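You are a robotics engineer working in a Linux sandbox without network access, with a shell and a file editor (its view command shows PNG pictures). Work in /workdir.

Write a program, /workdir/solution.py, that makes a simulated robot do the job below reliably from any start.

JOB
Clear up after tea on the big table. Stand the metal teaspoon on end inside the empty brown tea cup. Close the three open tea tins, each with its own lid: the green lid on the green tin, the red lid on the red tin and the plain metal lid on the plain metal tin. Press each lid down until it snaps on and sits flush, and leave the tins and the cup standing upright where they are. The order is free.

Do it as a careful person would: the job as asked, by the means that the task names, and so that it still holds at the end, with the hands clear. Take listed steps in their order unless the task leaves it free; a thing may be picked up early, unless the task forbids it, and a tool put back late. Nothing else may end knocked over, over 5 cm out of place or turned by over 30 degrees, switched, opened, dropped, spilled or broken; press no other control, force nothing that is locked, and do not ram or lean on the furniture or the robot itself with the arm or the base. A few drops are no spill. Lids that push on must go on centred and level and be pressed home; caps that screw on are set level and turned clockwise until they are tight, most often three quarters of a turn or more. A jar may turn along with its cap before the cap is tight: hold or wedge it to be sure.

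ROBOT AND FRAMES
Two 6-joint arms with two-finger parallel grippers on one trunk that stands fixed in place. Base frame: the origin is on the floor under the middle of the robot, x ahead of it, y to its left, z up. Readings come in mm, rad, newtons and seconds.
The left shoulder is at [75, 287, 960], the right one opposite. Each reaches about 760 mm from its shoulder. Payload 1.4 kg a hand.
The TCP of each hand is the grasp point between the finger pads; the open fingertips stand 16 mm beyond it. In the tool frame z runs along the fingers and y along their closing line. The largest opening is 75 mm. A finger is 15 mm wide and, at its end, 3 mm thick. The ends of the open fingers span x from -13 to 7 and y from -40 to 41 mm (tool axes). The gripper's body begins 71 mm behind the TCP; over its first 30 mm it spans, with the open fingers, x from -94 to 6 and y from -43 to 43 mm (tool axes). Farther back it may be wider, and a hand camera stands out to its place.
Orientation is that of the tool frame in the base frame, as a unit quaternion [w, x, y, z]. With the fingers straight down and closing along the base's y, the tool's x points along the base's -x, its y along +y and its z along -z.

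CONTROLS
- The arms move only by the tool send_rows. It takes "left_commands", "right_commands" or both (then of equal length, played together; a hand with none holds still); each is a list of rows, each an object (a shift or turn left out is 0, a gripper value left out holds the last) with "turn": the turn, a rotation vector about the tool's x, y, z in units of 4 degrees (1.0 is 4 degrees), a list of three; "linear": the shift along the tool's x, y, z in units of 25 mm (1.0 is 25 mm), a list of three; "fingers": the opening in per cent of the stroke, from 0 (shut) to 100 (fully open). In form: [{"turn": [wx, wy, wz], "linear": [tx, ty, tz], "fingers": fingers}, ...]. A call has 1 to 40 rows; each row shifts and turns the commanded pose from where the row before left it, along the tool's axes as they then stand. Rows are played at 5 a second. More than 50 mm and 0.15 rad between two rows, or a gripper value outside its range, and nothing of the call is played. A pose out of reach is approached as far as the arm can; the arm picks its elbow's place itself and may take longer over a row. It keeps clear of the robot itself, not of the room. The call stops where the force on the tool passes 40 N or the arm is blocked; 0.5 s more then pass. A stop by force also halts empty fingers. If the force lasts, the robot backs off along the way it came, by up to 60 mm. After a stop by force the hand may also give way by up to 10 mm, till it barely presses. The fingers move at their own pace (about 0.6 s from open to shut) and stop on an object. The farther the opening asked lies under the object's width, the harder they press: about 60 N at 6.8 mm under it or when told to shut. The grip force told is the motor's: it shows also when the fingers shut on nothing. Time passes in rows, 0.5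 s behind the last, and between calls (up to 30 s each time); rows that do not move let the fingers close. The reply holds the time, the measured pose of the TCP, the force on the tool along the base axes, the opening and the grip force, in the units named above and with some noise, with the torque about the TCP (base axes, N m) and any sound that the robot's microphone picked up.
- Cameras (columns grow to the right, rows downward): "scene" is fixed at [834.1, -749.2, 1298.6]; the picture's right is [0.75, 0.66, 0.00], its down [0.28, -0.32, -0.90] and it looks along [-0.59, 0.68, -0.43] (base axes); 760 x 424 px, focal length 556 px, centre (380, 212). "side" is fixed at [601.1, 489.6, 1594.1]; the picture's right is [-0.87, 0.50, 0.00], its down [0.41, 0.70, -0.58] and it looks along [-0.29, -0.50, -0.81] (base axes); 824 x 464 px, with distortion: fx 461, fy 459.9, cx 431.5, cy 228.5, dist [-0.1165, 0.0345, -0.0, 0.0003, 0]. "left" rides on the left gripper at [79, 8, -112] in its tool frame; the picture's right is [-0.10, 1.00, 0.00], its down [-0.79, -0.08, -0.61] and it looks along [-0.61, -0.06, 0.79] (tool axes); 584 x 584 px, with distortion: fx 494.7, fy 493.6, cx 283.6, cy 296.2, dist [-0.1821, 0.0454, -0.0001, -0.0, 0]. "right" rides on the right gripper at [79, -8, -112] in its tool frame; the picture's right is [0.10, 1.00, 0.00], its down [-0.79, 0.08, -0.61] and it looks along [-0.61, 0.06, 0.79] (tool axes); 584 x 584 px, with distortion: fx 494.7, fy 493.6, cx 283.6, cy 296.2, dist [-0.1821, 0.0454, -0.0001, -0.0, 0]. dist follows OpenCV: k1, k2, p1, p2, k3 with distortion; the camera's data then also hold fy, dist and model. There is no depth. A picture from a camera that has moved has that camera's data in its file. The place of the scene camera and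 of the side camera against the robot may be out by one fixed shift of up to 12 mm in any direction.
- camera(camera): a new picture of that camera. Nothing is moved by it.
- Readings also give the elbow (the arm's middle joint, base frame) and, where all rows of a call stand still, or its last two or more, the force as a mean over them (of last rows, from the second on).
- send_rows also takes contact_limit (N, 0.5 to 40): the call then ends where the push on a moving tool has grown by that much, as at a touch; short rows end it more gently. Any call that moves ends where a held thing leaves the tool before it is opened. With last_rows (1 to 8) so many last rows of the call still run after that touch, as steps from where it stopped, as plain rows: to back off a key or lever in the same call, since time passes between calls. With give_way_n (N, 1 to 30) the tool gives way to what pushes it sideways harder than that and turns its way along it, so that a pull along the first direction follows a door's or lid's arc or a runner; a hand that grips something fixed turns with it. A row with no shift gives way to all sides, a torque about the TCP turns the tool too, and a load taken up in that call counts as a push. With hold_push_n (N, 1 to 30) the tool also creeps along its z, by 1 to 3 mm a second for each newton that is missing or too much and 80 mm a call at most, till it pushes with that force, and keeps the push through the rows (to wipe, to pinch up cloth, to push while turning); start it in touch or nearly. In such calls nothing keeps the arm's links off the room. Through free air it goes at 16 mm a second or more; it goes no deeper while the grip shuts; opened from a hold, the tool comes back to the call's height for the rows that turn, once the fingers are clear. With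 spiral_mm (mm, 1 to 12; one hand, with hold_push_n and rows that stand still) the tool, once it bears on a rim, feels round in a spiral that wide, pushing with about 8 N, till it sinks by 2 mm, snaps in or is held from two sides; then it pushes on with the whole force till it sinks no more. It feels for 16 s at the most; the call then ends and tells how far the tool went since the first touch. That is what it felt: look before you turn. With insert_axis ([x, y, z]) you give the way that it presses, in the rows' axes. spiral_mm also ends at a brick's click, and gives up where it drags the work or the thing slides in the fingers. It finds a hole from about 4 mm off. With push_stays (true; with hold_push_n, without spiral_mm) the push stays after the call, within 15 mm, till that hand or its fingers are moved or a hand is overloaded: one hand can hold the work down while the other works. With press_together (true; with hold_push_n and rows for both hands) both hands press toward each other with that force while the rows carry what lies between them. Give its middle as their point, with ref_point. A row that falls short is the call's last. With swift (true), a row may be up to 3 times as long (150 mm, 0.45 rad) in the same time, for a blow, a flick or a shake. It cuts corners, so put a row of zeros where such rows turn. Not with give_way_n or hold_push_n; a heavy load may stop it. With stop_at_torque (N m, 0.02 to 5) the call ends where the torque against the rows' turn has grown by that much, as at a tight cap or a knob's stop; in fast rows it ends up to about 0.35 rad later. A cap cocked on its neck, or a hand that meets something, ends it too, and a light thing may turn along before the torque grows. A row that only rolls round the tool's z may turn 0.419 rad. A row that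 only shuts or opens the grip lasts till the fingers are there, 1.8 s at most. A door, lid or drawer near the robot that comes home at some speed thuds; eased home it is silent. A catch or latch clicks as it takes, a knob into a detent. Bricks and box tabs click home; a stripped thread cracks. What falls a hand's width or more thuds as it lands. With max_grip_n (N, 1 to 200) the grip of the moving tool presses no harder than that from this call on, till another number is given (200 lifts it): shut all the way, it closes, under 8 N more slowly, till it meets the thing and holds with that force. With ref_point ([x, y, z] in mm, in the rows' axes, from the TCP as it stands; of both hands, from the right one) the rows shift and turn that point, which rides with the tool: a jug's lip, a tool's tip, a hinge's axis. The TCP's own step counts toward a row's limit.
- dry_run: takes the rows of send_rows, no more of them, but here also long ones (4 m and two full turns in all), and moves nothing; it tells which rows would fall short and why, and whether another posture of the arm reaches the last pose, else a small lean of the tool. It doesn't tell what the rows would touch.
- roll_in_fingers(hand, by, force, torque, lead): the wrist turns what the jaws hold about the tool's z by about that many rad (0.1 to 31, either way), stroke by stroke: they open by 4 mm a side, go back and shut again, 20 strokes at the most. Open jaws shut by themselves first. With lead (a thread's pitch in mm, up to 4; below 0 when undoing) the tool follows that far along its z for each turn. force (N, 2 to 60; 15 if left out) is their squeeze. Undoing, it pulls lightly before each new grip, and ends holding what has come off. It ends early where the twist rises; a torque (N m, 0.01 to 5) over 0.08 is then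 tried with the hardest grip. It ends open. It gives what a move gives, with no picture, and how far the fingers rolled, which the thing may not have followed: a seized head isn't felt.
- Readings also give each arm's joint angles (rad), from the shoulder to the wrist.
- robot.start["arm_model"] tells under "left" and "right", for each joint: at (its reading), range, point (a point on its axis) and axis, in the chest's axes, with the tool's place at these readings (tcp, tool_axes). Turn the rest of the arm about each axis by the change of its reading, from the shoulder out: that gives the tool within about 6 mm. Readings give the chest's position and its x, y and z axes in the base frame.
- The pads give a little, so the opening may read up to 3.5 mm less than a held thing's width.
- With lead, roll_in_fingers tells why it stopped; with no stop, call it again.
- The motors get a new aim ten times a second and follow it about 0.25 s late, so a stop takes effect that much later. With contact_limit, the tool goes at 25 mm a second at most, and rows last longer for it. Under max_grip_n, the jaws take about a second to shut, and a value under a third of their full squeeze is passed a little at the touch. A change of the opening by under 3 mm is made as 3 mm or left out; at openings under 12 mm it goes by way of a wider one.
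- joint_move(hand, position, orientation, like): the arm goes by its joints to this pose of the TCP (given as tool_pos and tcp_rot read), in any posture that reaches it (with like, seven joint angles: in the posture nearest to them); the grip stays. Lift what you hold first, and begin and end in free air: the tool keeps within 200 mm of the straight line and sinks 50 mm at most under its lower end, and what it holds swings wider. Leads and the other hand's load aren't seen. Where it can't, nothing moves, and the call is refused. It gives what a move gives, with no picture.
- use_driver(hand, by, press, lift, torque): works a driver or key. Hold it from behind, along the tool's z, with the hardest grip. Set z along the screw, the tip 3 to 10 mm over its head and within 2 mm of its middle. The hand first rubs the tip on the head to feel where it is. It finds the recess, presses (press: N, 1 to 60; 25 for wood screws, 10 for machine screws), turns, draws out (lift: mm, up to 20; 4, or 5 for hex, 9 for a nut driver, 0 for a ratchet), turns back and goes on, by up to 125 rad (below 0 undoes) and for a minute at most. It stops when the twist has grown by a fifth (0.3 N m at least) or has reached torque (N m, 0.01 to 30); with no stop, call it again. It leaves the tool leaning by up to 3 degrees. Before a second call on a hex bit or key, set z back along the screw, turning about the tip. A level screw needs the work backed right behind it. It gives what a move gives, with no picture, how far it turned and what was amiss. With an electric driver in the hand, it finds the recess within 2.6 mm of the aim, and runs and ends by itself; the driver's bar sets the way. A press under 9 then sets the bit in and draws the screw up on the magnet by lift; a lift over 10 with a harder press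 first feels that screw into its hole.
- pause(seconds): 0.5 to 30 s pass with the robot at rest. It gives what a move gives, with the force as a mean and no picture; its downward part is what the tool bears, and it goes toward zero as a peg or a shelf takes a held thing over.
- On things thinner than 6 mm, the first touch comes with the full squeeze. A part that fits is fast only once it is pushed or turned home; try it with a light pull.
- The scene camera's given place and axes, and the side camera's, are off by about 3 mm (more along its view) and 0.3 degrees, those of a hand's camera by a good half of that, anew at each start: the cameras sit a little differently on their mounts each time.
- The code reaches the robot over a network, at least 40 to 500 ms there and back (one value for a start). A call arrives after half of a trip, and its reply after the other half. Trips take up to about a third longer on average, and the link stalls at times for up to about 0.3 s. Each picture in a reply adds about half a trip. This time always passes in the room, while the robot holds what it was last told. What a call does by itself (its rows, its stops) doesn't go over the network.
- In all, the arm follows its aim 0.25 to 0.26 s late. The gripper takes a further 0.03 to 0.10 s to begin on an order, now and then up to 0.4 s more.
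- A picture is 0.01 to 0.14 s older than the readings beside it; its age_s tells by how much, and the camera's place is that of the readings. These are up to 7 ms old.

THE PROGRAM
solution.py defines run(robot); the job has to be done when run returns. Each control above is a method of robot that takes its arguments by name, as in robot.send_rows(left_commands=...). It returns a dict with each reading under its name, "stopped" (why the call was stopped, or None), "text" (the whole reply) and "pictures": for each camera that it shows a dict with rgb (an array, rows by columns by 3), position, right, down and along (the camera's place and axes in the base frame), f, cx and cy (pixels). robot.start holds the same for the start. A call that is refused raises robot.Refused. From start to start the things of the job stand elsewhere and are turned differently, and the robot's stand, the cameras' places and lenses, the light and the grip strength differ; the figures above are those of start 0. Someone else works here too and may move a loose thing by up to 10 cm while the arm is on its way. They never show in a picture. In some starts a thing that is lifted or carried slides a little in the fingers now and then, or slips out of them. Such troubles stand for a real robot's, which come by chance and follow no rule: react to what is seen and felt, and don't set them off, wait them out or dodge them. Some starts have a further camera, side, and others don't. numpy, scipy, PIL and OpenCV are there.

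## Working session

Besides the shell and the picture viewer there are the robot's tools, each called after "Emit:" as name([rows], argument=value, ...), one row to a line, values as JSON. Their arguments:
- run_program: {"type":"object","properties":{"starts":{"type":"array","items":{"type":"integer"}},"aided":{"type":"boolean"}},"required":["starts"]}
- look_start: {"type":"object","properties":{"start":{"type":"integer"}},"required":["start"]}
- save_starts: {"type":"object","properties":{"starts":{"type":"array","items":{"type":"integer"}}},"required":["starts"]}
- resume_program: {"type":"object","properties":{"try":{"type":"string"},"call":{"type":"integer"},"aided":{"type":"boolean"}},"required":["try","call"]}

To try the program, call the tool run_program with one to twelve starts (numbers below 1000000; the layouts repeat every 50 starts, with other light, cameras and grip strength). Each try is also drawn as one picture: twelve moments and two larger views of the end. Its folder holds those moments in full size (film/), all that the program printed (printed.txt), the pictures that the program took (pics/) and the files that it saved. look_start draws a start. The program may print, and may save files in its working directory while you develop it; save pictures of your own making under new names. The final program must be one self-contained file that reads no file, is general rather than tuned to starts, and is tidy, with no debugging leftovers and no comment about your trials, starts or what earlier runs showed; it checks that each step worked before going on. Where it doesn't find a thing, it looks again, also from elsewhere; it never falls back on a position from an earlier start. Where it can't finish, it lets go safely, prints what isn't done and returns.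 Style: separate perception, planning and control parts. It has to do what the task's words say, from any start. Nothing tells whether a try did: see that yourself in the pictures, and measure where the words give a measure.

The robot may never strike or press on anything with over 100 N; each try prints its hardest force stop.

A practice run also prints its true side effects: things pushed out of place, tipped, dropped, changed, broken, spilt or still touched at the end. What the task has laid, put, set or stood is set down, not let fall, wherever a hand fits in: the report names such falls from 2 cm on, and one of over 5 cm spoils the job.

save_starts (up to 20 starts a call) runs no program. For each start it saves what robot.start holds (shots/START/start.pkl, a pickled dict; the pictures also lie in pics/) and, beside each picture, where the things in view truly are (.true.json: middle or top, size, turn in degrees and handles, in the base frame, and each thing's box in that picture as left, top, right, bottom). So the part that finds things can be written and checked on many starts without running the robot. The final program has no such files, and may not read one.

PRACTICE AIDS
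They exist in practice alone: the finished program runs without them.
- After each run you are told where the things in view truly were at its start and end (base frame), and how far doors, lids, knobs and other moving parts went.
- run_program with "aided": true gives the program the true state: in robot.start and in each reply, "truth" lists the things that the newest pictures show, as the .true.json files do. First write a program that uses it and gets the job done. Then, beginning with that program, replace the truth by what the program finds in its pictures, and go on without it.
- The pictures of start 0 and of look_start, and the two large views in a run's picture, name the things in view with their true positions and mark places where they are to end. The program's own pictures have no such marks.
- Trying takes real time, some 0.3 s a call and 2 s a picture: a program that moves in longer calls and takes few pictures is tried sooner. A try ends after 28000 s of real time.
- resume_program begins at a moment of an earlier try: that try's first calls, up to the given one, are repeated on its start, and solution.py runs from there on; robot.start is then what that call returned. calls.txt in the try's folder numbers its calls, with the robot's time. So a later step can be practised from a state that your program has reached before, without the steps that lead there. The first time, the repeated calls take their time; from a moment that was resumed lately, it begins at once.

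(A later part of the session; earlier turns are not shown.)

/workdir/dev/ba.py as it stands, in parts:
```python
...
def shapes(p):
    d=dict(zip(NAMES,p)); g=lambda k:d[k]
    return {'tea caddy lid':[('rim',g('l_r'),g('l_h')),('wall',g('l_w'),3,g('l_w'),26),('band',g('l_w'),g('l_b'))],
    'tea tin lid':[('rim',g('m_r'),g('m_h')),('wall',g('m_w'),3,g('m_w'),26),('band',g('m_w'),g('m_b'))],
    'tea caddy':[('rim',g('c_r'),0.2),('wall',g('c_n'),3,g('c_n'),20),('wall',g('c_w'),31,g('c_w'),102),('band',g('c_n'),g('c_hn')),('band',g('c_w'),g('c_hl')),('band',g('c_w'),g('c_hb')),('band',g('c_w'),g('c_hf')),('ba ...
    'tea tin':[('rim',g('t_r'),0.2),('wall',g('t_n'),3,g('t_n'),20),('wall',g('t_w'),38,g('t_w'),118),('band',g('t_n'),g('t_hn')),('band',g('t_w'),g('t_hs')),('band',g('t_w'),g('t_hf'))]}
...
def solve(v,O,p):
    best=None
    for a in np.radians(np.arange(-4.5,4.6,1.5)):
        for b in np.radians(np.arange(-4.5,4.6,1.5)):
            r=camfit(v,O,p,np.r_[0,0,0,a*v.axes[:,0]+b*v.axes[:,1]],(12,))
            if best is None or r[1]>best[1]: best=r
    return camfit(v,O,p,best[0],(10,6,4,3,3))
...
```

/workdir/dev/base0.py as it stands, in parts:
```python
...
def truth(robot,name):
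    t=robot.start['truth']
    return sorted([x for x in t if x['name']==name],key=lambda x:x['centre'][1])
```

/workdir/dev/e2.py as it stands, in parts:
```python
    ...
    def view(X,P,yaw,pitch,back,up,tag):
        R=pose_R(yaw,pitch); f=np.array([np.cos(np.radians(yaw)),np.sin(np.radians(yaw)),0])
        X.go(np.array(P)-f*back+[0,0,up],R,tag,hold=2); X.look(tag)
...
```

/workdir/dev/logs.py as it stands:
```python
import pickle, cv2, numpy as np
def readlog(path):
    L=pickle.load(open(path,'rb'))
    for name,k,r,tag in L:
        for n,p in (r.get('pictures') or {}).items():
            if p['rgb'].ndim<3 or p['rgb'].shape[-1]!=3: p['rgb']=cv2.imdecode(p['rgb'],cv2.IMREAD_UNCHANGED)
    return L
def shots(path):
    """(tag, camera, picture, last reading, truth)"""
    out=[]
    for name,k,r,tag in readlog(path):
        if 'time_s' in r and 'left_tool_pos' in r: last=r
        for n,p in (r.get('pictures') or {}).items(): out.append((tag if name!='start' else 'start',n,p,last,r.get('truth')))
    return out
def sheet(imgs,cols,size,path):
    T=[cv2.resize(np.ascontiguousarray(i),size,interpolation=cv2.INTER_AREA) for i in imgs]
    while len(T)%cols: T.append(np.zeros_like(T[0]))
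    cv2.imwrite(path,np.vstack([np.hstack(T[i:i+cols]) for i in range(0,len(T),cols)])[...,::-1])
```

View /workdir/pics/a.png

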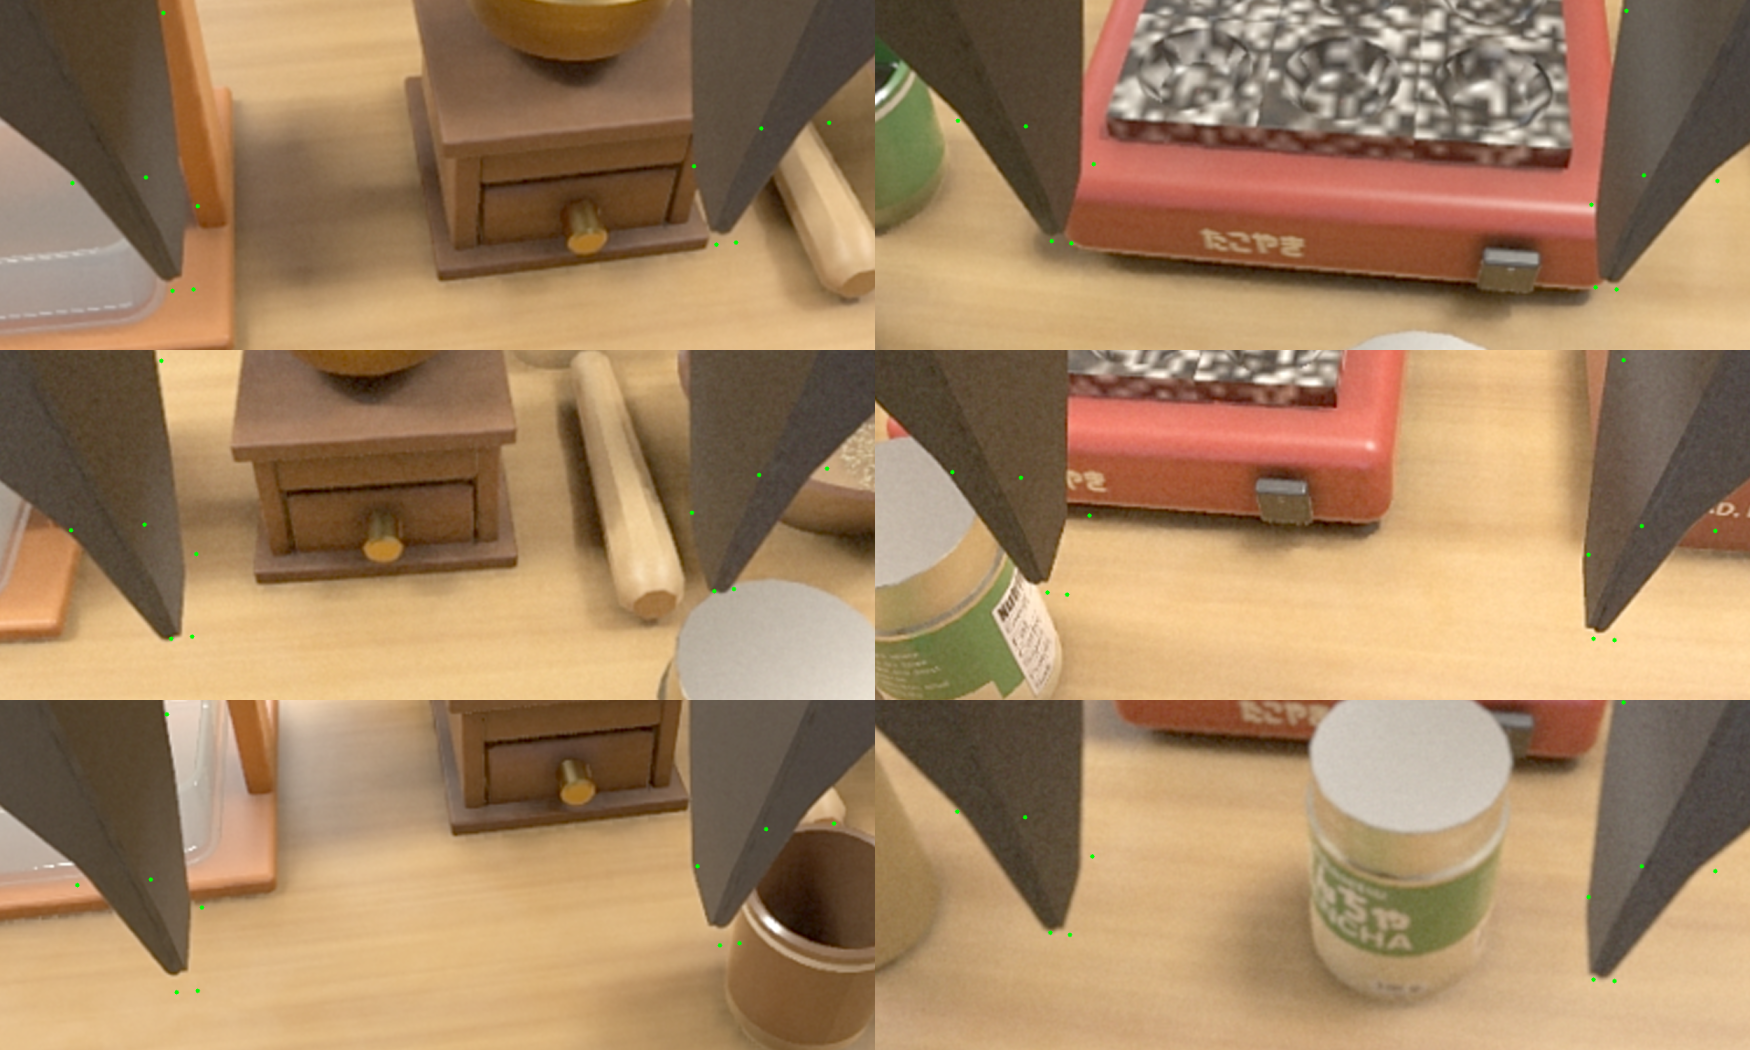

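```bash
cd /workdir; cat > dev/src/00_head.py <<'E'
"""Clear up after tea: close three tins with their lids, stand the teaspoon in the brown cup.

Parts: geometry, the arm's model, perception, planning, control, and the job itself.
Lengths are in mm, angles in rad, positions in the base frame unless said otherwise.
"""
from dataclasses import dataclass, replace
from itertools import product

import cv2
import numpy as np
from scipy.ndimage import maximum_filter
from scipy.optimize import least_squares
from scipy.spatial.transform import Rotation

# ============================================================ geometry

UP = np.array([0.0, 0.0, 1.0])
DEG = np.pi / 180


def length(v):
    return np.linalg.norm(v, axis=-1)


def unit(v):
    return v / np.maximum(np.linalg.norm(v, axis=-1, keepdims=True), 1e-12)


def rot_x(a):
    c, s = np.cos(a), np.sin(a)
    return np.array([[1, 0, 0], [0, c, -s], [0, s, c]])


def rot_y(a):
    c, s = np.cos(a), np.sin(a)
    return np.array([[c, 0, s], [0, 1, 0], [-s, 0, c]])


def rot_z(a):
    c, s = np.cos(a), np.sin(a)
    return np.array([[c, -s, 0], [s, c, 0], [0, 0, 1]])


def turn_by(vector):
    return Rotation.from_rotvec(vector).as_matrix()


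def turn_of(matrix):
    return Rotation.from_matrix(matrix).as_rotvec()


def angle_between(a, b):
    return np.arctan2(length(np.cross(a, b)), a @ b)


def turn_between(a, b):
    """The shortest turn that takes direction a to direction b."""
    return turn_by(unit(np.cross(a, b)) * angle_between(a, b))


def heading(yaw):
    return np.array([np.cos(yaw), np.sin(yaw), 0.0])


def yaw_of(v):
    return np.arctan2(v[1], v[0])


def across(v, axis):
    """The part of v that lies square to a unit axis."""
    return v - (v @ axis)[..., None] * axis


def square_to(axis):
    """Two unit vectors square to an axis and to each other; for an upright one, y and -x."""
    first = unit(np.cross(axis, [1.0, 0.0, 0.0] if abs(axis[0]) < 0.8 else UP))
    return first, np.cross(axis, first)


def circle(axis, count):
    """Unit vectors evenly spread round an axis."""
    first, second = square_to(axis)
    angles = np.linspace(0, 2 * np.pi, count, endpoint=False)
    return np.outer(np.cos(angles), first) + np.outer(np.sin(angles), second)


def hand_axes(yaw, pitch):
    """Tool axes with a level closing line; the fingers lean by pitch from straight down toward yaw."""
    return rot_z(yaw) @ rot_y(np.pi - pitch)


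E
cat > dev/src/10_arm.py <<'E'
# ============================================================ the arm's model

class Kinematics:
    """Closed-form model of one arm as its motors read it, measured out of robot.start['arm_model']."""

    def __init__(self, model, chest):
        used = [0, 1, 3, 4, 5, 6]
        points = np.array(model["point"])[used] + chest
        axes = np.array(model["axis"])[used]
        tcp, tool = np.array(model["tcp"]) + chest, np.array(model["tool_axes"]).T
        wrist = points[4] + axes[4] * ((points[3] - points[4]) @ axes[4])
        self.foot = np.array([points[0, 0], points[0, 1], points[1, 2]])
        self.crank = length(points[1, :2] - points[0, :2])
        self.upper = length(points[2] - points[1])
        self.fore = length(points[3] - points[2])
        self.neck = length(wrist - points[3])
        self.wrist_to_tcp = tool.T @ (tcp - wrist)
        self.home = self.inverse(tcp, tool)
        sign = np.sign(np.sum(self.frames(self.home)[2] * axes, axis=1))
        spans = np.array(model["range"])[used] - np.array(model["at"])[used, None]
        self.limits = np.sort(self.home[:, None] + sign[:, None] * spans, axis=1)

    def frames(self, q):
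        """TCP position and axes, joint axes, and points on them."""
        turn = rot_z(q[0])
        side = turn[:, 1]
        pitch = np.cumsum(q[1:4])
        link = [turn @ [np.sin(a), 0.0, np.cos(a)] for a in pitch]
        shoulder = self.foot + self.crank * turn[:, 0]
        elbow = shoulder + self.upper * link[0]
        knuckle = elbow + self.fore * link[1]
        wrist = knuckle + self.neck * link[2]
        hand = turn @ rot_y(pitch[2])
        tool = hand @ rot_x(q[4]) @ rot_z(q[5])
        axes = np.array([UP, side, side, side, hand[:, 0], tool[:, 2]])
        points = np.array([self.foot, shoulder, elbow, knuckle, wrist, wrist])
        return wrist + tool @ self.wrist_to_tcp, tool, axes, points

    def inverse(self, pos, tool):
        """Joint angles for a pose; the elbow is straight where the pose is too far."""
        wrist = pos - tool @ self.wrist_to_tcp - self.foot
        yaw = yaw_of(wrist)
        local = rot_z(-yaw) @ tool
        pitch = np.arctan2(local[0, 2], local[2, 2]) % (2 * np.pi)
        swing = -np.arcsin(np.clip(local[1, 2], -1, 1))
        roll = yaw_of((rot_x(-swing) @ rot_y(-pitch) @ local)[:, 0])
        out = length(wrist[:2]) - self.crank - self.neck * np.sin(pitch)
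        high = wrist[2] - self.neck * np.cos(pitch)
        cosine = (out ** 2 + high ** 2 - self.upper ** 2 - self.fore ** 2) / (2 * self.upper * self.fore)
        bend = np.arccos(np.clip(cosine, -1, 1))
        lift = np.arctan2(out, high) - np.arctan2(self.fore * np.sin(bend), self.upper + self.fore * np.cos(bend))
        return np.array([yaw, lift, bend, pitch - lift - bend, swing, roll])

    def room(self, q):
        """How far the joints are from the nearest limit, or from a straight elbow."""
        return min(np.min(q - self.limits[:, 0]), np.min(self.limits[:, 1] - q), q[2] - 0.25)

    def jacobian(self, q):
        pos, _, axes, points = self.frames(q)
        return np.vstack([np.cross(axes, pos - points).T, axes.T])


class ArmModel:
    """Where a hand truly is for given joint readings. The errors are learnt from the hand's pictures."""

    JOINT_DOUBT = np.array([0.5, 0.5, 0.5, 3.0, 3.0, 3.0]) * DEG
    PLACE_DOUBT = 5.0

    def __init__(self, kinematics):
        self.kinematics = kinematics
        self.errors = np.zeros(9)
        self.camera_shift = np.zeros(3)

    def pose(self, joints):
        pos, tool = self.kinematics.frames(joints + self.errors[:6])[:2]
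        return pos + self.errors[6:], tool

    def joints(self, pos, tool):
        return self.kinematics.inverse(pos - self.errors[6:], tool) - self.errors[:6]

    def room(self, pos, tool):
        joints = self.joints(pos, tool)
        return min(self.kinematics.room(joints), self.kinematics.room(joints + self.errors[:6]))

    def strain(self):
        """The errors as multiples of what is to be expected of them."""
        home = self.kinematics.home
        shift = self.pose(home)[0] - self.kinematics.frames(home)[0]
        return np.r_[self.errors[:6] / self.JOINT_DOUBT, shift / self.PLACE_DOUBT]


E
cat > dev/src/20_view.py <<'E'
# ============================================================ perception: pictures

TABLE = 740.0
OPEN = 75.0

# Corners of a finger and of the gripper's body in the tool frame; a finger's y counts from its pad.
FINGER_HULL = np.array([[7, 0, 16], [-7, 0, 16], [7, 3.5, 16], [7, 9, -12], [-20, 0, -12], [7, 26, -56],
                        [7, 26, -75], [7, 0, -75], [-60, 0, -75], [-60, 26, -75]], float)
BODY_HULL = np.array(list(product((-94, 8), (-55, 55), (-62, -80))), float)


class View:
    """One picture of a hand's camera, with the camera placed where the hand truly is."""

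    def __init__(self, picture, model, joints, opening):
        self.model, self.joints, self.opening = model, joints, opening
        pos, tool = model.kinematics.frames(joints)[:2]
        u, _, vt = np.linalg.svd(np.array([picture["right"], picture["down"], picture["along"]], float).T)
        self.mount = tool.T @ (np.array(picture["position"]) - pos), tool.T @ u @ vt
        self.focal = np.array([picture["f"], picture.get("fy", picture["f"])], float)
        self.middle = np.array([picture["cx"], picture["cy"]], float) - 0.5
        self.dist = np.array(picture.get("dist", np.zeros(5)), float)
        rgb = np.asarray(picture["rgb"])[..., :3].astype(np.float32) / 255
        self.lab = cv2.cvtColor(cv2.GaussianBlur(rgb, (0, 0), 0.7), cv2.COLOR_RGB2Lab)
        self.place()
        self.free = np.zeros(rgb.shape[:2], np.uint8)
        self.free[2:-2, 2:-2] = 1
        for side in (-1, 1):
            self.cover(self.in_hand((FINGER_HULL + [0, opening / 2, 0]) * [1, side, 1]))
        self.cover(self.in_hand(BODY_HULL))

    def place(self):
        """Put the camera where the arm's model now says it was."""
        self.pos, self.tool = self.model.pose(self.joints)
        self.eye = self.in_hand(self.mount[0] + self.model.camera_shift)
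        self.axes = self.tool @ self.mount[1]

    def in_hand(self, points):
        return self.pos + points @ self.tool.T

    def cover(self, points, margin=5):
        """Mark what lies behind a convex body as hidden."""
        hull = cv2.convexHull(np.clip(self.project(points), -3000, 3000).astype(np.int32))
        cv2.fillConvexPoly(self.free, hull, 0)
        cv2.polylines(self.free, [hull], True, 0, 2 * margin)

    def project(self, points):
        local = (points - self.eye) @ self.axes
        xy = local[..., :2] / np.maximum(local[..., 2:], 1.0)
        r2 = np.minimum(np.sum(xy ** 2, axis=-1, keepdims=True), 1.5)
        k1, k2, _, _, k3 = self.dist
        return xy * (1 + r2 * (k1 + r2 * (k2 + r2 * k3))) * self.focal + self.middle

    def colours(self, pixels):
        return resample(self.lab, pixels, cv2.INTER_LINEAR)

    def sees(self, pixels):
        return resample(self.free, pixels, cv2.INTER_NEAREST) > 0


def resample(image, pixels, how):
    flat = pixels.reshape(-1, pixels.shape[-2], 2).astype(np.float32)
    values = cv2.remap(image, flat, None, how, borderMode=cv2.BORDER_REPLICATE)
    return values.reshape(pixels.shape[:-1] + image.shape[2:])


E
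cat > dev/src/22_fit.py <<'E'
# ============================================================ perception: round things

@dataclass(frozen=True)
class Shape:
    """A round thing. Its circles are (radius, depth below the top); a wall joins two of them."""
    height: float
    radius: float
    rims: tuple
    bands: tuple
    walls: tuple
    skin: tuple


@dataclass
class Fix:
    """A shape fitted to a picture: how well its edges match, and what part of them is in view."""
    top: np.ndarray
    axis: np.ndarray
    score: float
    seen: float
    spread: np.ndarray


def outline(shape, top, axis, eye):
    """The edges that a shape shows to an eye: points (from the middle of its top) and their tangents."""
    toward = eye - top
    front = unit(across(toward, axis))
    side = np.cross(axis, front)
    above, away = toward @ axis, max(toward @ front, 1e-6)
    points, tangents = [], []
    for number, (radius, depth) in enumerate(shape.rims + shape.bands):
        if number < len(shape.rims) and above + depth > 0.06 * away:
            angles = np.linspace(-np.pi, np.pi, 60, endpoint=False)
        else:
            angles = np.linspace(-0.88, 0.88, 24) * np.arccos(min(radius / away, 1.0))
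        out = np.outer(np.cos(angles), front) + np.outer(np.sin(angles), side)
        points.append(radius * out - depth * axis)
        tangents.append(np.cross(axis, out))
    for (r0, d0), (r1, d1) in shape.walls:
        cosine = (r0 - (r1 - r0) / (d1 - d0) * (above + d0)) / away
        for sign in (-1, 1) if abs(cosine) < 1 else ():
            out = cosine * front + sign * np.sqrt(1 - cosine ** 2) * side
            line = np.linspace(r0 * out - d0 * axis, r1 * out - d1 * axis, max(4, int((d1 - d0) / 3.5)))
            points.append(line)
            tangents.append(np.tile(unit(line[1] - line[0]), (len(line), 1)))
    return np.vstack(points), np.vstack(tangents)


def edges_near(view, points, tangents, reach):
    """For each point: its pixel and normal, and the places and strengths of the edges along the normal."""
    pixels = view.project(points)
    along = unit(view.project(points + 0.3 * tangents) - pixels)
    normals = along[:, ::-1] * [1, -1]
    steps = np.arange(-reach - 2, reach + 3)
    grid = (pixels[:, None, None] + np.linspace(-3, 3, 5)[:, None, None] * along[:, None, None]
            + steps[:, None] * normals[:, None, None])
    profile = view.colours(grid).mean(axis=1)
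    slope = length(profile[:, 2:] - profile[:, :-2]) / 2
    free = view.sees(grid[:, 2])[:, 2:-2]
    before, here, after = slope[:, :-2], slope[:, 1:-1], slope[:, 2:]
    peak = (here > before) & (here >= after) & free
    places = steps[2:-2] + peak * 0.5 * (before - after) / np.minimum(before - 2 * here + after, -1e-6)
    return pixels, normals, places, peak * here ** 2 / (here ** 2 + 1.5 ** 2), free[:, reach]


def fit(view, shape, top, axis=UP, slack=20.0, lean=3 * DEG, reaches=(14, 8, 5, 3)):
    """Move a shape, by about slack and lean at most, until its outline lies on the picture's edges."""
    hinges = np.array(square_to(axis))
    prior = np.diag(np.r_[np.broadcast_to(slack, 3), lean, lean] ** -2.0)
    change = np.zeros(5)
    for reach in reaches:
        now = top + change[:3]
        points, tangents = outline(shape, now, turn_by(change[3:] @ hinges) @ axis, view.eye)
        pixels, normals, places, strengths, free = edges_near(view, now + points, tangents, reach)
        moves = list(np.eye(3)) + [np.cross(hinge, points) for hinge in hinges]
        slopes = np.stack([np.sum((view.project(now + points + 0.01 * move) - pixels) * normals, axis=1) / 0.01
                           for move in moves], axis=1)
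        step = np.zeros(5)
        for blur in np.geomspace(reach / 2, max(reach / 5, 0.7), 6):
            weights = strengths * np.exp(-0.5 * ((places - (slopes @ step)[:, None]) / blur) ** 2)
            weights /= (weights.sum(axis=1, keepdims=True) + 0.15) * 4 * max(blur, 1.0) ** 2
            normal = slopes.T @ (slopes * weights.sum(axis=1)[:, None]) + prior
            step = np.linalg.solve(normal, slopes.T @ (weights * places).sum(axis=1) - prior @ change)
        change += step
    hits = (strengths * np.exp(-0.5 * ((places - (slopes @ step)[:, None]) / 1.2) ** 2)).max(axis=1)
    return Fix(top + change[:3], turn_by(change[3:] @ hinges) @ axis, hits[free].sum() / (free.sum() + 3),
               free.mean(), np.linalg.inv(normal))


E
cat > dev/lib.py <<'E'
import sys,glob,pickle,time
sys.path.insert(0,'/workdir/dev')
for _f in sorted(glob.glob('/workdir/dev/src/*.py')): exec(compile(open(_f).read(),_f,'exec'))
from logs import *
np.set_printoptions(precision=2, suppress=True, linewidth=200)
def q2R(q): return Rotation.from_quat([q[1],q[2],q[3],q[0]]).as_matrix()
def models_of(s): return {n:ArmModel(Kinematics(s['arm_model'][n],np.array(s['chest position']))) for n in ('left','right')}
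def true_things(tr):
    out={}
    for base,names in (('tea caddy',('green tin','red tin')),('tea caddy lid',('green lid','red lid'))):
        for t in tr:
            if t['name']==base and 'size' in t: out.setdefault(base,[]).append(t)
    one={'tea tin':'metal tin','tea tin lid':'metal lid','brown tea cup':'cup','teaspoon':'spoon'}
    res=[(one[t['name']],t) for t in tr if t['name'] in one and 'size' in t]
    for base,kind in (('tea caddy','tin'),('tea caddy lid','lid')):
        for t in out.get(base,[]): res.append((('green ' if t['centre'][1]<-70 else 'red ')+kind,t))
    return dict(res)
def views_of(path):
    L=readlog(path); M=models_of(L[0][2]); out=[]
    for name,k,r,tag in L:
        if 'left_tool_pos' in r: last=r
        if name!='camera': continue
        for n,p in r['pictures'].items():
            if n in M:
                q=M[n].kinematics.inverse(np.array(last[n+'_tool_pos']),q2R(last[n+'_tcp_rot']))
                v=View(p,M[n],q,last[n+'_grip_width']); v.rgb=p['rgb']; v.tag=tag; v.arm=n; v.truth=true_things(r.get('truth') or []); v.last=last
                out.append(v)
    return M,out
E
python - <<'E'
exec(open('/workdir/dev/lib.py').read())
M,V=views_of('/workdir/runs/009_start7/log.pkl')
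for v in V[:3]+V[-3:]:
    print(v.mount[0],v.mount[1][:,2], v.last[v.arm+'_tcp_rot'], v.last[v.arm+'_joint angles'], v.joints)
print(M['left'].kinematics.limits, M['left'].kinematics.home)
L=readlog('/workdir/runs/009_start7/log.pkl')
print([ (k,p[k]) for p in [L[5][2]['pictures']['left']] for k in ('position','right','along','age_s')] if L[5][0]=='camera' else L[5][0])
np.set_printoptions(precision=5)
print(L[0][2]['pictures']['left']['right'], L[0][2]['pictures']['left']['position'])
E
```

```text
[  79.13    7.19 -112.88] [-0.61 -0.06  0.79] [0.043, 0.002, 0.999, -0.004] [-0.159, -0.103, 0.0, 1.831, 1.33, 1.55, -0.161] [ 0.16 -0.1   1.59  1.57  0.02  0.16]
[  79.29    7.55 -112.73] [-0.61 -0.06  0.79] [0.045, 0.0, 0.999, -0.003] [-0.105, 0.445, 0.0, 1.183, 1.424, 1.555, -0.106] [0.11 0.45 0.94 1.66 0.02 0.1 ]
[  79.05    7.78 -112.45] [-0.61 -0.06  0.79] [0.045, 0.002, 0.999, -0.005] [0.45, 0.543, 0.0, 1.035, 1.477, 1.6, 0.445] [-0.45  0.54  0.8   1.72 -0.03 -0.45]
[  78.65   -8.45 -111.91] [-0.61  0.06  0.79] [0.241, -0.396, 0.88, 0.106] [0.538, 0.237, 0.0, 2.239, 0.154, 1.421, -0.271] [ 0.54  0.24  2.    0.39 -0.15 -0.27]
[  78.79   -7.68 -111.38] [-0.61  0.06  0.79] [0.262, -0.128, 0.956, 0.034] [0.274, 0.361, 0.0, 1.745, 0.499, 1.578, 0.007] [0.27 0.36 1.5  0.74 0.01 0.01]
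[  78.74   -7.84 -111.66] [-0.61  0.06  0.79] [0.298, -0.234, 0.923, 0.076] [0.532, 0.581, 0.0, 1.353, 0.583, 1.59, 0.03] [0.53 0.58 1.11 0.82 0.02 0.03]
[[-3.02  2.58]
 [-1.54  2.06]
 [-0.21  2.81]
 [-1.3   1.78]
 [-1.54  1.54]
 [-2.06  2.06]] [-0.51  0.23  1.22  1.71  0.   -0.51]
send_rows
[0.1028 0.9947 0.0026] [ 222.4  146.9 1123.5]
```

```bash
cd /workdir; cat > dev/src/24_find.py <<'E'
CADDY_LID = Shape(28.0, 37.0, rims=((36.3, 0.0),), bands=((37.0, 26.7),), walls=(((37.0, 3.0), (37.0, 26.0)),),
                  skin=((10, 0), (20, 0), (30, 0), (37, 8), (37, 18)))
METAL_LID = Shape(28.0, 36.1, rims=((35.2, 0.0),), bands=((36.1, 26.7),), walls=(((36.1, 3.0), (36.1, 26.0)),),
                  skin=((10, 0), (20, 0), (30, 0)))
CADDY = Shape(109.0, 36.0, rims=((33.8, 0.2),), bands=((33.8, 23.3), (36.05, 23.7), (36.05, 25.9)),
              walls=(((33.8, 3.0), (33.8, 20.0)), ((36.05, 31.0), (36.05, 102.0))),
              skin=((36, 31), (36, 40), (36, 50), (36, 60), (36, 68)))
METAL_TIN = Shape(131.0, 36.0, rims=((32.6, 0.2),), bands=((32.8, 23.6), (35.9, 31.2), (35.9, 123.9)),
                  walls=(((32.8, 3.0), (32.8, 20.0)), ((35.9, 38.0), (35.9, 118.0))),
                  skin=((36, 40), (36, 55), (36, 70), (36, 85)))
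CUP = Shape(78.0, 33.0, rims=((33.0, 1.5), (29.0, 1.5)), bands=((33.0, 7.0), (32.5, 11.0)),
            walls=(((32.5, 12.0), (30.0, 52.0)),), skin=((10, 0), (20, 0), (32, 20), (31, 35)))

SEARCHED = (230.0, 720.0), (-560.0, 560.0)


def from_above(view, height, step):
    """The picture laid flat on a level plane: its points, their colours, and which of them are in view."""
    xs, ys = (np.arange(low, high, step) for low, high in SEARCHED)
    grid = np.stack(np.meshgrid(xs, ys, [height], indexing="ij"), axis=-1)[:, :, 0]
    pixels = view.project(grid)
    return grid, view.colours(pixels), view.sees(pixels)


def peaks(response, size, least, count):
    found = np.argwhere((response == maximum_filter(response, size)) & (response > least))
    return [tuple(place) for place in found[np.argsort(-response[tuple(found.T)])[:count]]]


def ring_places(view, shape, step=2.0):
    """Places where a ring of the size of a shape's top shows at the height of that top."""
    grid, lab, free = from_above(view, TABLE + shape.height, step)
    gx, gy = (cv2.Sobel(lab, cv2.CV_32F, *order) / 8 for order in ((0, 1), (1, 0)))
    weight = cv2.erode(free.astype(np.float32), None) / (np.sum(gx ** 2 + gy ** 2, axis=-1) + 1.5 ** 2)
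    lines = np.sum(gx ** 2 - gy ** 2, axis=-1) * weight, np.sum(2 * gx * gy, axis=-1) * weight
    x, y = np.mgrid[-24:25, -24:25] * step
    twice = 2 * np.arctan2(y, x)
    response = np.zeros(free.shape, np.float32)
    for scale in (0.92, 1.0, 1.08):
        ring = np.exp(-0.5 * ((np.hypot(x, y) - scale * shape.rims[0][0]) / 1.5) ** 2)
        ring /= ring.sum()
        response = np.maximum(response, cv2.filter2D(lines[0], -1, ring * np.cos(twice))
                              + cv2.filter2D(lines[1], -1, ring * np.sin(twice)))
    return [grid[place] for place in peaks(response, 15, 0.25, 6)]


def skin_colours(view, shape, fix):
    """Lightness, chroma and hue (in degrees) of the parts of a fitted thing that tell its colour."""
    out = circle(fix.axis, 36)
    facing = out @ unit(across(view.eye - fix.top, fix.axis)) > 0.4
    points = np.vstack([radius * out[facing | (depth == 0)] - depth * fix.axis for radius, depth in shape.skin])
    pixels = view.project(fix.top + points)
    light, a, b = view.colours(pixels)[view.sees(pixels)].T
    return light, np.hypot(a, b), np.degrees(np.arctan2(b, a))


E
cat > dev/t7.py <<'E'
exec(open('/workdir/dev/lib.py').read())
SH={'green lid':CADDY_LID,'red lid':CADDY_LID,'metal lid':METAL_LID,'green tin':CADDY,'red tin':CADDY,'metal tin':METAL_TIN,'cup':CUP}
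rows=[]
t0=time.time()
for st in (2,3,7,9,11,14):
    M,V=views_of(f'/workdir/runs/009_start{st}/log.pkl')
    for v in V:
        if v.tag!='survey': continue
        for sn,sh in (('CL',CADDY_LID),('ML',METAL_LID),('CAD',CADDY),('TIN',METAL_TIN),('CUP',CUP)):
            for p in ring_places(v,sh):
                f=fit(v,sh,p,slack=25,lean=4*DEG)
                lab=[n for n,t in v.truth.items() if SH.get(n) is sh and np.hypot(*(f.top[:2]-t['centre'][:2]))<45]
                L,C,H=skin_colours(v,sh,f)
                if len(L)<5: continue
                rows.append((sn,lab[0] if lab else '-',f.score,f.seen,f.top[2]-TABLE-sh.height,np.degrees(angle_between(f.axis,UP)),np.median(L),np.median(C),np.median(H),np.mean((H>100)&(C>12)),np.mean((H<48)&(H>0)&(C>28)),st,f.top))
print(time.time()-t0)
for k in sorted({r[:2] for r in rows}):
    R=np.array([r[2:11] for r in rows if r[:2]==k and (r[2]>.45 or k[1]!='-')])
    if len(R): print(k,len(R)); print('  ',np.percentile(R,[0,15,50,85,100],axis=0).T.round(2).tolist()[:9])
E
python dev/t7.py
```

```text
24.797192096710205
('CAD', '-') 30
   [[0.46, 0.5, 0.58, 0.65, 0.7], [0.38, 0.52, 0.87, 1.0, 1.0], [-58.47, -50.29, -15.31, 20.51, 32.45], [0.45, 0.72, 3.29, 6.99, 9.79], [23.18, 34.86, 41.37, 58.18, 70.15], [2.77, 25.66, 30.41, 35.38, 50.51], [36.33, 67.73, 70.67, 73.48, 77.41], [0.0, 0.0, 0.0, 0.0, 0.15], [0.0, 0.0, 0.0, 0.0, 0.58]]
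('CAD', 'green tin') 20
   [[0.2, 0.42, 0.81, 0.83, 0.87], [0.67, 0.86, 1.0, 1.0, 1.0], [-27.86, -16.8, -1.54, 8.36, 15.4], [0.33, 0.8, 1.93, 3.78, 10.16], [30.26, 32.44, 35.39, 41.61, 47.36], [21.93, 24.72, 26.13, 29.76, 33.72], [68.61, 72.47, 89.47, 96.72, 104.31], [0.0, 0.03, 0.27, 0.45, 0.77], [0.0, 0.0, 0.0, 0.0, 0.0]]
('CAD', 'red tin') 23
   [[0.15, 0.45, 0.81, 0.83, 0.86], [0.54, 0.83, 1.0, 1.0, 1.0], [-42.23, -31.8, -12.06, -2.28, 4.92], [0.77, 1.28, 2.91, 4.12, 7.64], [18.26, 27.3, 32.48, 42.4, 52.89], [19.37, 26.02, 38.62, 46.59, 52.03], [42.27, 43.57, 47.63, 65.01, 69.35], [0.0, 0.0, 0.0, 0.0, 0.0], [0.06, 0.25, 0.54, 0.83, 0.98]]
('CL', '-') 107
   [[0.46, 0.53, 0.66, 0.83, 0.91], [0.42, 0.69, 1.0, 1.0, 1.0], [-42.99, -13.74, -1.05, 46.07, 59.98], [0.11, 1.08, 2.72, 4.85, 9.06], [5.06, 13.43, 42.61, 69.24, 99.76], [0.15, 7.96, 18.28, 26.07, 44.82], [-54.97, 51.77, 76.16, 94.21, 136.45], [0.0, 0.0, 0.0, 0.27, 0.87], [0.0, 0.0, 0.0, 0.12, 0.77]]
('CL', 'green lid') 20
   [[0.63, 0.84, 0.89, 0.92, 0.93], [0.49, 0.68, 0.92, 1.0, 1.0], [-14.25, 0.03, 4.19, 7.52, 16.87], [0.36, 0.73, 2.47, 4.54, 5.09], [39.82, 48.46, 62.07, 68.17, 76.12], [25.17, 26.71, 33.96, 40.02, 45.11], [122.06, 127.57, 131.25, 133.13, 135.83], [0.82, 0.88, 0.94, 0.98, 0.99], [0.0, 0.0, 0.0, 0.0, 0.0]]
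('CL', 'red lid') 30
   [[0.27, 0.33, 0.89, 0.92, 0.93], [0.47, 0.55, 0.95, 1.0, 1.0], [-27.63, -7.27, 0.88, 6.43, 28.71], [0.58, 1.39, 2.54, 4.6, 13.25], [34.45, 43.87, 49.06, 54.48, 67.22], [30.82, 35.25, 57.33, 63.72, 71.33], [29.88, 33.87, 36.13, 38.24, 66.68], [0.0, 0.0, 0.0, 0.0, 0.0], [0.19, 0.65, 0.94, 0.99, 1.0]]
('CUP', '-') 52
   [[0.45, 0.46, 0.53, 0.74, 0.88], [0.48, 0.59, 1.0, 1.0, 1.0], [-57.79, -22.24, -10.98, 7.78, 33.51], [0.6, 1.73, 3.25, 7.63, 12.22], [14.47, 20.9, 45.75, 67.14, 97.08], [4.36, 11.23, 23.83, 43.07, 70.88], [33.56, 41.19, 84.83, 130.15, 137.05], [0.0, 0.0, 0.0, 0.78, 1.0], [0.0, 0.0, 0.0, 0.61, 1.0]]
('CUP', 'cup') 19
   [[0.75, 0.78, 0.8, 0.85, 0.86], [0.39, 0.61, 0.92, 1.0, 1.0], [-17.51, -3.66, 5.15, 9.73, 13.79], [0.23, 1.36, 2.5, 3.88, 5.42], [2.84, 5.2, 7.95, 13.04, 18.32], [4.7, 6.8, 12.1, 15.5, 21.31], [47.14, 51.04, 52.44, 57.82, 63.18], [0.0, 0.0, 0.0, 0.0, 0.0], [0.0, 0.0, 0.0, 0.0, 0.0]]
('ML', '-') 130
   [[0.45, 0.53, 0.66, 0.89, 0.91], [0.36, 0.65, 1.0, 1.0, 1.0], [-38.15, -6.19, 10.21, 24.73, 66.81], [0.61, 1.42, 2.71, 5.32, 13.84], [3.57, 13.07, 43.91, 58.72, 77.62], [1.84, 9.53, 25.45, 46.54, 71.39], [29.63, 36.82, 68.87, 131.83, 136.93], [0.0, 0.0, 0.0, 1.0, 1.0], [0.0, 0.0, 0.0, 1.0, 1.0]]
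('ML', 'metal lid') 25
   [[0.19, 0.6, 0.8, 0.87, 0.91], [0.52, 0.65, 1.0, 1.0, 1.0], [-17.52, -4.34, 2.68, 6.95, 16.56], [0.29, 0.89, 2.59, 4.11, 5.25], [41.41, 62.46, 73.83, 92.58, 99.81], [0.1, 17.39, 22.77, 24.29, 26.35], [-59.07, 80.71, 89.85, 94.77, 111.35], [0.0, 0.0, 0.0, 0.18, 0.51], [0.0, 0.0, 0.0, 0.0, 0.0]]
('TIN', '-') 33
   [[0.47, 0.56, 0.64, 0.69, 0.72], [0.59, 0.78, 1.0, 1.0, 1.0], [-34.66, -24.77, -16.78, -8.3, 0.43], [0.37, 1.92, 3.29, 5.26, 8.13], [22.42, 29.99, 37.27, 41.05, 49.73], [8.52, 24.04, 26.64, 39.16, 57.46], [34.61, 45.41, 64.3, 90.2, 93.01], [0.0, 0.0, 0.0, 0.26, 0.36], [0.0, 0.0, 0.21, 0.6, 0.8]]
('TIN', 'metal tin') 22
   [[0.25, 0.32, 0.8, 0.86, 0.9], [0.55, 0.74, 1.0, 1.0, 1.0], [-37.44, -20.81, 0.72, 3.85, 15.02], [1.09, 1.27, 2.2, 3.98, 6.76], [33.12, 33.5, 36.48, 40.14, 42.62], [26.41, 28.15, 30.63, 34.37, 35.9], [69.13, 69.49, 71.01, 72.5, 74.76], [0.0, 0.0, 0.0, 0.0, 0.0], [0.0, 0.0, 0.0, 0.0, 0.0]]
```

```bash
cd /workdir; cat > dev/src/26_scene.py <<'E'
SHAPES = {"green lid": CADDY_LID, "red lid": CADDY_LID, "metal lid": METAL_LID,
          "green tin": CADDY, "red tin": CADDY, "metal tin": METAL_TIN, "cup": CUP}


def looks_like(name, view, shape, fix):
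    """Whether a fitted thing has the colours of the thing of that name."""
    light, chroma, hue = skin_colours(view, shape, fix)
    if len(light) < 12:
        return False
    green = np.mean((hue > 104) & (chroma > 14))
    red = np.mean((hue > 0) & (hue < 50) & (chroma > 28))
    most = 0.5 if name.endswith("lid") else 0.06
    if name.startswith("green"):
        return green > max(most, 3 * red)
    if name.startswith("red"):
        return red > max(most, 3 * green)
    if name == "cup":
        return np.median(light) < 32 and 25 < np.median(hue) < 80
    return np.median(light) > 20 and max(green, red) < 1.2 * most


class Sighting:
    """A standing thing as one picture shows it, kept in the camera's own frame."""

    def __init__(self, name, view, shape, fix):
        self.name, self.view, self.shape, self.score, self.seen = name, view, shape, fix.score, fix.seen
        self.top, self.axis = (fix.top - view.eye) @ view.axes, fix.axis @ view.axes
        spread = fix.spread + np.diag(np.array([1.0, 1.0, 1.0, 0.4 * DEG, 0.4 * DEG]) ** 2)
        self.whiten = np.linalg.inv(np.linalg.cholesky(spread[2:, 2:]))
        self.gain = spread[:2, 2:] @ np.linalg.inv(spread[2:, 2:])

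    def measure(self):
        """Its top if it stands upright on the table, and by how many sigmas the picture says otherwise."""
        top, axis = self.view.eye + self.view.axes @ self.top, self.view.axes @ self.axis
        amiss = np.array([top[2] - TABLE - self.shape.height, axis[0], axis[1]])
        return np.append(top[:2] - self.gain @ amiss, TABLE + self.shape.height), self.whiten @ amiss


def find_round_things(view, shapes):
    """Sightings of the named shapes in a picture taken from well above them."""
    found = []
    for shape in dict.fromkeys(shapes.values()):
        for place in ring_places(view, shape):
            fix = fit(view, shape, place, slack=25.0, lean=4 * DEG)
            if fix.score > 0.6 and fix.seen > 0.45 and abs(fix.top[2] - place[2]) < 35:
                found += [Sighting(name, view, shape, fix) for name in shapes
                          if shapes[name] is shape and looks_like(name, view, shape, fix)]
    return found


def calibrate(models, sightings):
    """Find the arms' errors with which things stand upright on the table and stay put between pictures."""
    sure = [s for s in sightings if s.score > 0.7 and s.seen > 0.6]
    pairs = []
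    for late, sighting in enumerate(sure):
        pairs += [(early, late) for early in range(late) if sure[early].name == sighting.name][-2:]

    def residuals(errors):
        for model, own in zip(models, errors.reshape(len(models), -1)):
            model.errors = own
        for view in {s.view for s in sure}:
            view.place()
        measures = [s.measure() for s in sure]
        return np.concatenate([model.strain() for model in models] + [amiss for _, amiss in measures]
                              + [(measures[a][0] - measures[b][0])[:2] / 2.0 for a, b in pairs])

    errors = np.concatenate([model.errors for model in models])
    scale = np.tile([DEG] * 6 + [3.0] * 3, len(models))
    for tolerance in (8.0, 2.0):
        errors = least_squares(residuals, errors, x_scale=scale, loss="cauchy", f_scale=tolerance, ftol=1e-3).x
    residuals(errors)
    for sighting in sightings:
        sighting.view.place()


E
cat > dev/t8.py <<'E'
exec(open('/workdir/dev/lib.py').read())
ALL=[]
for st in (2,3,7,9,11,14):
    M,V=views_of(f'/workdir/runs/009_start{st}/log.pkl')
    t0=time.time(); S=[]
    for v in V:
        if v.tag=='survey': S+=find_round_things(v,SHAPES)
    t1=time.time(); calibrate(list(M.values()),S); t2=time.time()
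    print(st,len(S),round(t1-t0,1),round(t2-t1,1),[ (np.degrees(m.errors[:6]).round(1),m.errors[6:].round(0)) for m in M.values()])
    for n in SHAPES:
        o=[]
        for s in S:
            if s.name==n:
                p,a=s.measure(); t=s.view.truth.get(n)
                e=p[:2]-t['centre'][:2] if t else np.array([999,999])
                o.append(f"{s.view.arm[0]}({e[0]:.0f},{e[1]:.0f}) {s.score:.2f}/{s.seen:.1f}/{length(a):.1f}")
        print('   ',n,' '.join(o))
E
python dev/t8.py
```

```text
2 19 4.1 0.1 [(array([ 0.1, -1. , -0.1, -0.2,  1.4,  3. ]), array([  1.,  -1., -10.])), (array([ 0. , -0.4, -0. ,  1.5, -0.7,  0.1]), array([ 8.,  1., -5.]))]
    green lid r(-2,2) 0.89/1.0/0.7 r(297,226) 0.66/0.7/1.1 r(-2,2) 0.91/1.0/1.7
    red lid l(-0,5) 0.87/0.6/0.9 l(1,2) 0.91/1.0/1.0 r(1,1) 0.92/1.0/1.8
    metal lid r(-1,1) 0.89/1.0/0.9 r(110,-186) 0.61/1.0/3.2 r(-1,2) 0.77/1.0/1.1
    green tin r(-1,2) 0.84/1.0/2.2
    red tin l(2,1) 0.81/0.9/1.5 l(1,3) 0.78/0.7/1.7 r(2,2) 0.82/0.8/1.6
    metal tin r(-47,-244) 0.72/1.0/13.8 r(1,2) 0.86/1.0/0.4 r(0,1) 0.85/1.0/0.6
    cup l(-1,3) 0.82/0.9/1.1 l(3,0) 0.80/0.5/2.2 l(-0,1) 0.80/0.9/2.0
3 25 3.8 0.1 [(array([ 0. , -0.5, -0.6,  3.2, -0.6,  1.4]), array([ 8., -9., -8.])), (array([ 0. , -0.7, -0. ,  2. , -0.8,  2.6]), array([  4., -12.,  -3.]))]
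    green lid r(-5,-8) 0.92/1.0/0.5 r(-3,-6) 0.86/0.5/1.5 r(-3,-8) 0.63/0.8/3.7 r(296,176) 0.66/1.0/5.5 r(-4,-6) 0.92/1.0/1.3
    red lid l(-5,-6) 0.90/0.7/0.8 l(-3,-9) 0.79/1.0/10.5 l(-5,-7) 0.91/1.0/1.0 l(111,-15) 0.64/1.0/13.4 r(-4,-8) 0.88/0.6/1.7 r(-4,-8) 0.92/1.0/1.9
    metal lid r(-5,-9) 0.88/1.0/1.1 r(-4,-7) 0.80/0.6/1.0 r(-4,-7) 0.78/0.6/1.1 r(-4,-7) 0.84/1.0/1.5
    green tin r(-4,-7) 0.83/1.0/2.3 r(-3,-6) 0.83/1.0/1.6
    red tin l(-3,-6) 0.82/1.0/2.5 l(-3,-6) 0.81/1.0/3.2
    metal tin r(-3,-8) 0.83/1.0/0.6 r(-3,-7) 0.85/1.0/1.0
    cup l(-6,-7) 0.79/0.7/3.3 l(-5,-7) 0.77/1.0/6.1 l(-5,-8) 0.79/0.7/5.1 l(-6,-8) 0.82/0.8/3.1
7 24 3.9 0.1 [(array([-0.2, -0.5, -0.1, -2.9, -0.4, -1.2]), array([-14.,   1.,  -2.])), (array([-0.1, -0.2, -0.2,  3. , -2.5, -1.7]), array([11., -4., -6.]))]
    green lid l(297,162) 0.68/0.5/3.4 r(-7,1) 0.93/0.9/0.9 r(-6,2) 0.89/0.8/2.1 r(-6,3) 0.82/0.7/1.8 r(-6,3) 0.91/0.9/1.6
    red lid l(-7,2) 0.91/1.0/0.7 l(-4,1) 0.86/0.5/0.9 l(-4,1) 0.80/0.5/1.0 l(-6,0) 0.91/0.9/0.6
    metal lid l(185,285) 0.85/0.6/9.3 l(-7,2) 0.82/1.0/0.9 l(302,15) 0.81/0.6/9.4 r(-8,-0) 0.91/0.8/1.0 r(-7,2) 0.83/0.9/2.3 r(-7,3) 0.86/1.0/2.5
    green tin r(-5,5) 0.78/0.7/4.2 r(-5,3) 0.83/0.7/1.7 r(-6,4) 0.82/0.9/1.7
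    red tin l(-7,0) 0.84/0.5/2.8 l(-3,-0) 0.86/1.0/1.6 l(-3,2) 0.86/1.0/2.7
    metal tin l(-7,1) 0.82/0.5/1.8
    cup l(-6,0) 0.86/1.0/2.7 l(-5,-0) 0.80/1.0/6.1
9 21 3.9 0.1 [(array([-0.1, -0.9, -0.2,  0.7, -1.5,  1. ]), array([ 2., -7., -7.])), (array([ 0.3, -0.5, -0. ,  1.3,  2.7, -3.3]), array([ 6.,  6., -3.]))]
    green lid l(316,160) 0.63/0.8/2.4 r(-0,-3) 0.93/1.0/0.3 r(304,199) 0.61/0.6/1.4 r(-0,-0) 0.88/1.0/1.6 r(316,195) 0.67/1.0/5.4
    red lid l(-2,-0) 0.91/1.0/1.0 l(-1,-2) 0.91/1.0/0.7
    metal lid l(2,-1) 0.79/0.9/0.9 r(1,-0) 0.82/1.0/1.5
    green tin r(1,-1) 0.86/0.7/1.7 r(1,-2) 0.83/1.0/1.1
    red tin l(2,-1) 0.82/1.0/1.7 l(1,-0) 0.85/1.0/2.3
    metal tin l(2,-1) 0.90/0.9/0.9 r(-2,-118) 0.70/1.0/15.2 r(3,-2) 0.86/1.0/0.8 r(2,-2) 0.88/0.6/0.7
    cup l(-4,-1) 0.85/1.0/1.7 l(-2,-2) 0.75/1.0/5.1 l(-2,-3) 0.76/0.7/4.4 l(-3,-2) 0.84/1.0/2.4
11 21 4.1 0.1 [(array([-0.4,  0.1, -0.2, -3. , -1.3,  0.9]), array([-16.,   2.,   3.])), (array([-0. , -0.7,  0.1,  5.8, -0.2, -0.9]), array([ 24.,   5., -10.]))]
    green lid r(-6,6) 0.90/1.0/1.3 r(-4,6) 0.84/1.0/0.7 r(-5,7) 0.89/1.0/1.9 r(-4,7) 0.89/0.5/0.6
    red lid l(-5,7) 0.92/0.8/0.7 l(-3,6) 0.92/1.0/2.2 l(-4,5) 0.93/1.0/1.3 r(-4,6) 0.88/0.7/1.3 r(-3,6) 0.91/0.8/1.0
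    metal lid l(-4,6) 0.79/0.6/0.6 r(-4,5) 0.78/1.0/1.4 r(-5,6) 0.73/1.0/1.7 r(131,-174) 0.67/0.7/4.2 r(-3,7) 0.77/1.0/0.9
    green tin r(-3,7) 0.79/1.0/2.9
    red tin l(-0,6) 0.81/1.0/1.9 l(-2,5) 0.80/1.0/1.7
    metal tin r(-4,5) 0.80/1.0/1.3
    cup l(-2,4) 0.78/0.6/2.2 l(-4,6) 0.80/0.7/4.4 l(-1,5) 0.81/0.6/0.4
14 26 4.0 0.1 [(array([-0. , -0.1, -0.2, -1.6, -0.7,  0.8]), array([-8., -2.,  0.])), (array([-0.1, -0.4, -0.2,  1.6, -0.3, -2.7]), array([ 6.,  1., -3.]))]
    green lid l(314,161) 0.64/0.8/5.6 r(-3,-0) 0.90/0.9/0.7 r(-3,0) 0.88/0.9/2.2 r(-2,1) 0.80/0.6/1.7 r(-3,1) 0.88/0.9/1.5
    red lid l(-6,1) 0.91/0.9/0.8 l(-3,-1) 0.87/0.5/0.9 l(-3,-1) 0.87/0.5/1.4 l(-5,-1) 0.92/1.0/1.2
    metal lid l(-2,-0) 0.79/0.7/1.0 l(-3,-0) 0.84/1.0/0.9 r(-3,-1) 0.88/0.7/0.7 r(119,-97) 0.62/1.0/2.7 r(-2,1) 0.82/0.7/1.6 r(-3,0) 0.85/1.0/2.0
    green tin r(-2,2) 0.83/1.0/1.7 r(-2,0) 0.79/0.9/1.2 r(-2,1) 0.80/1.0/1.0
    red tin l(-3,-1) 0.81/1.0/2.0 l(-3,0) 0.82/0.9/1.2 l(-3,-0) 0.77/0.8/1.9
    metal tin l(-1,0) 0.87/0.9/1.1 r(-2,0) 0.81/0.9/0.6 r(-2,1) 0.80/1.0/0.8
    cup l(-7,0) 0.83/1.0/2.1 l(-6,-1) 0.84/1.0/3.2
```

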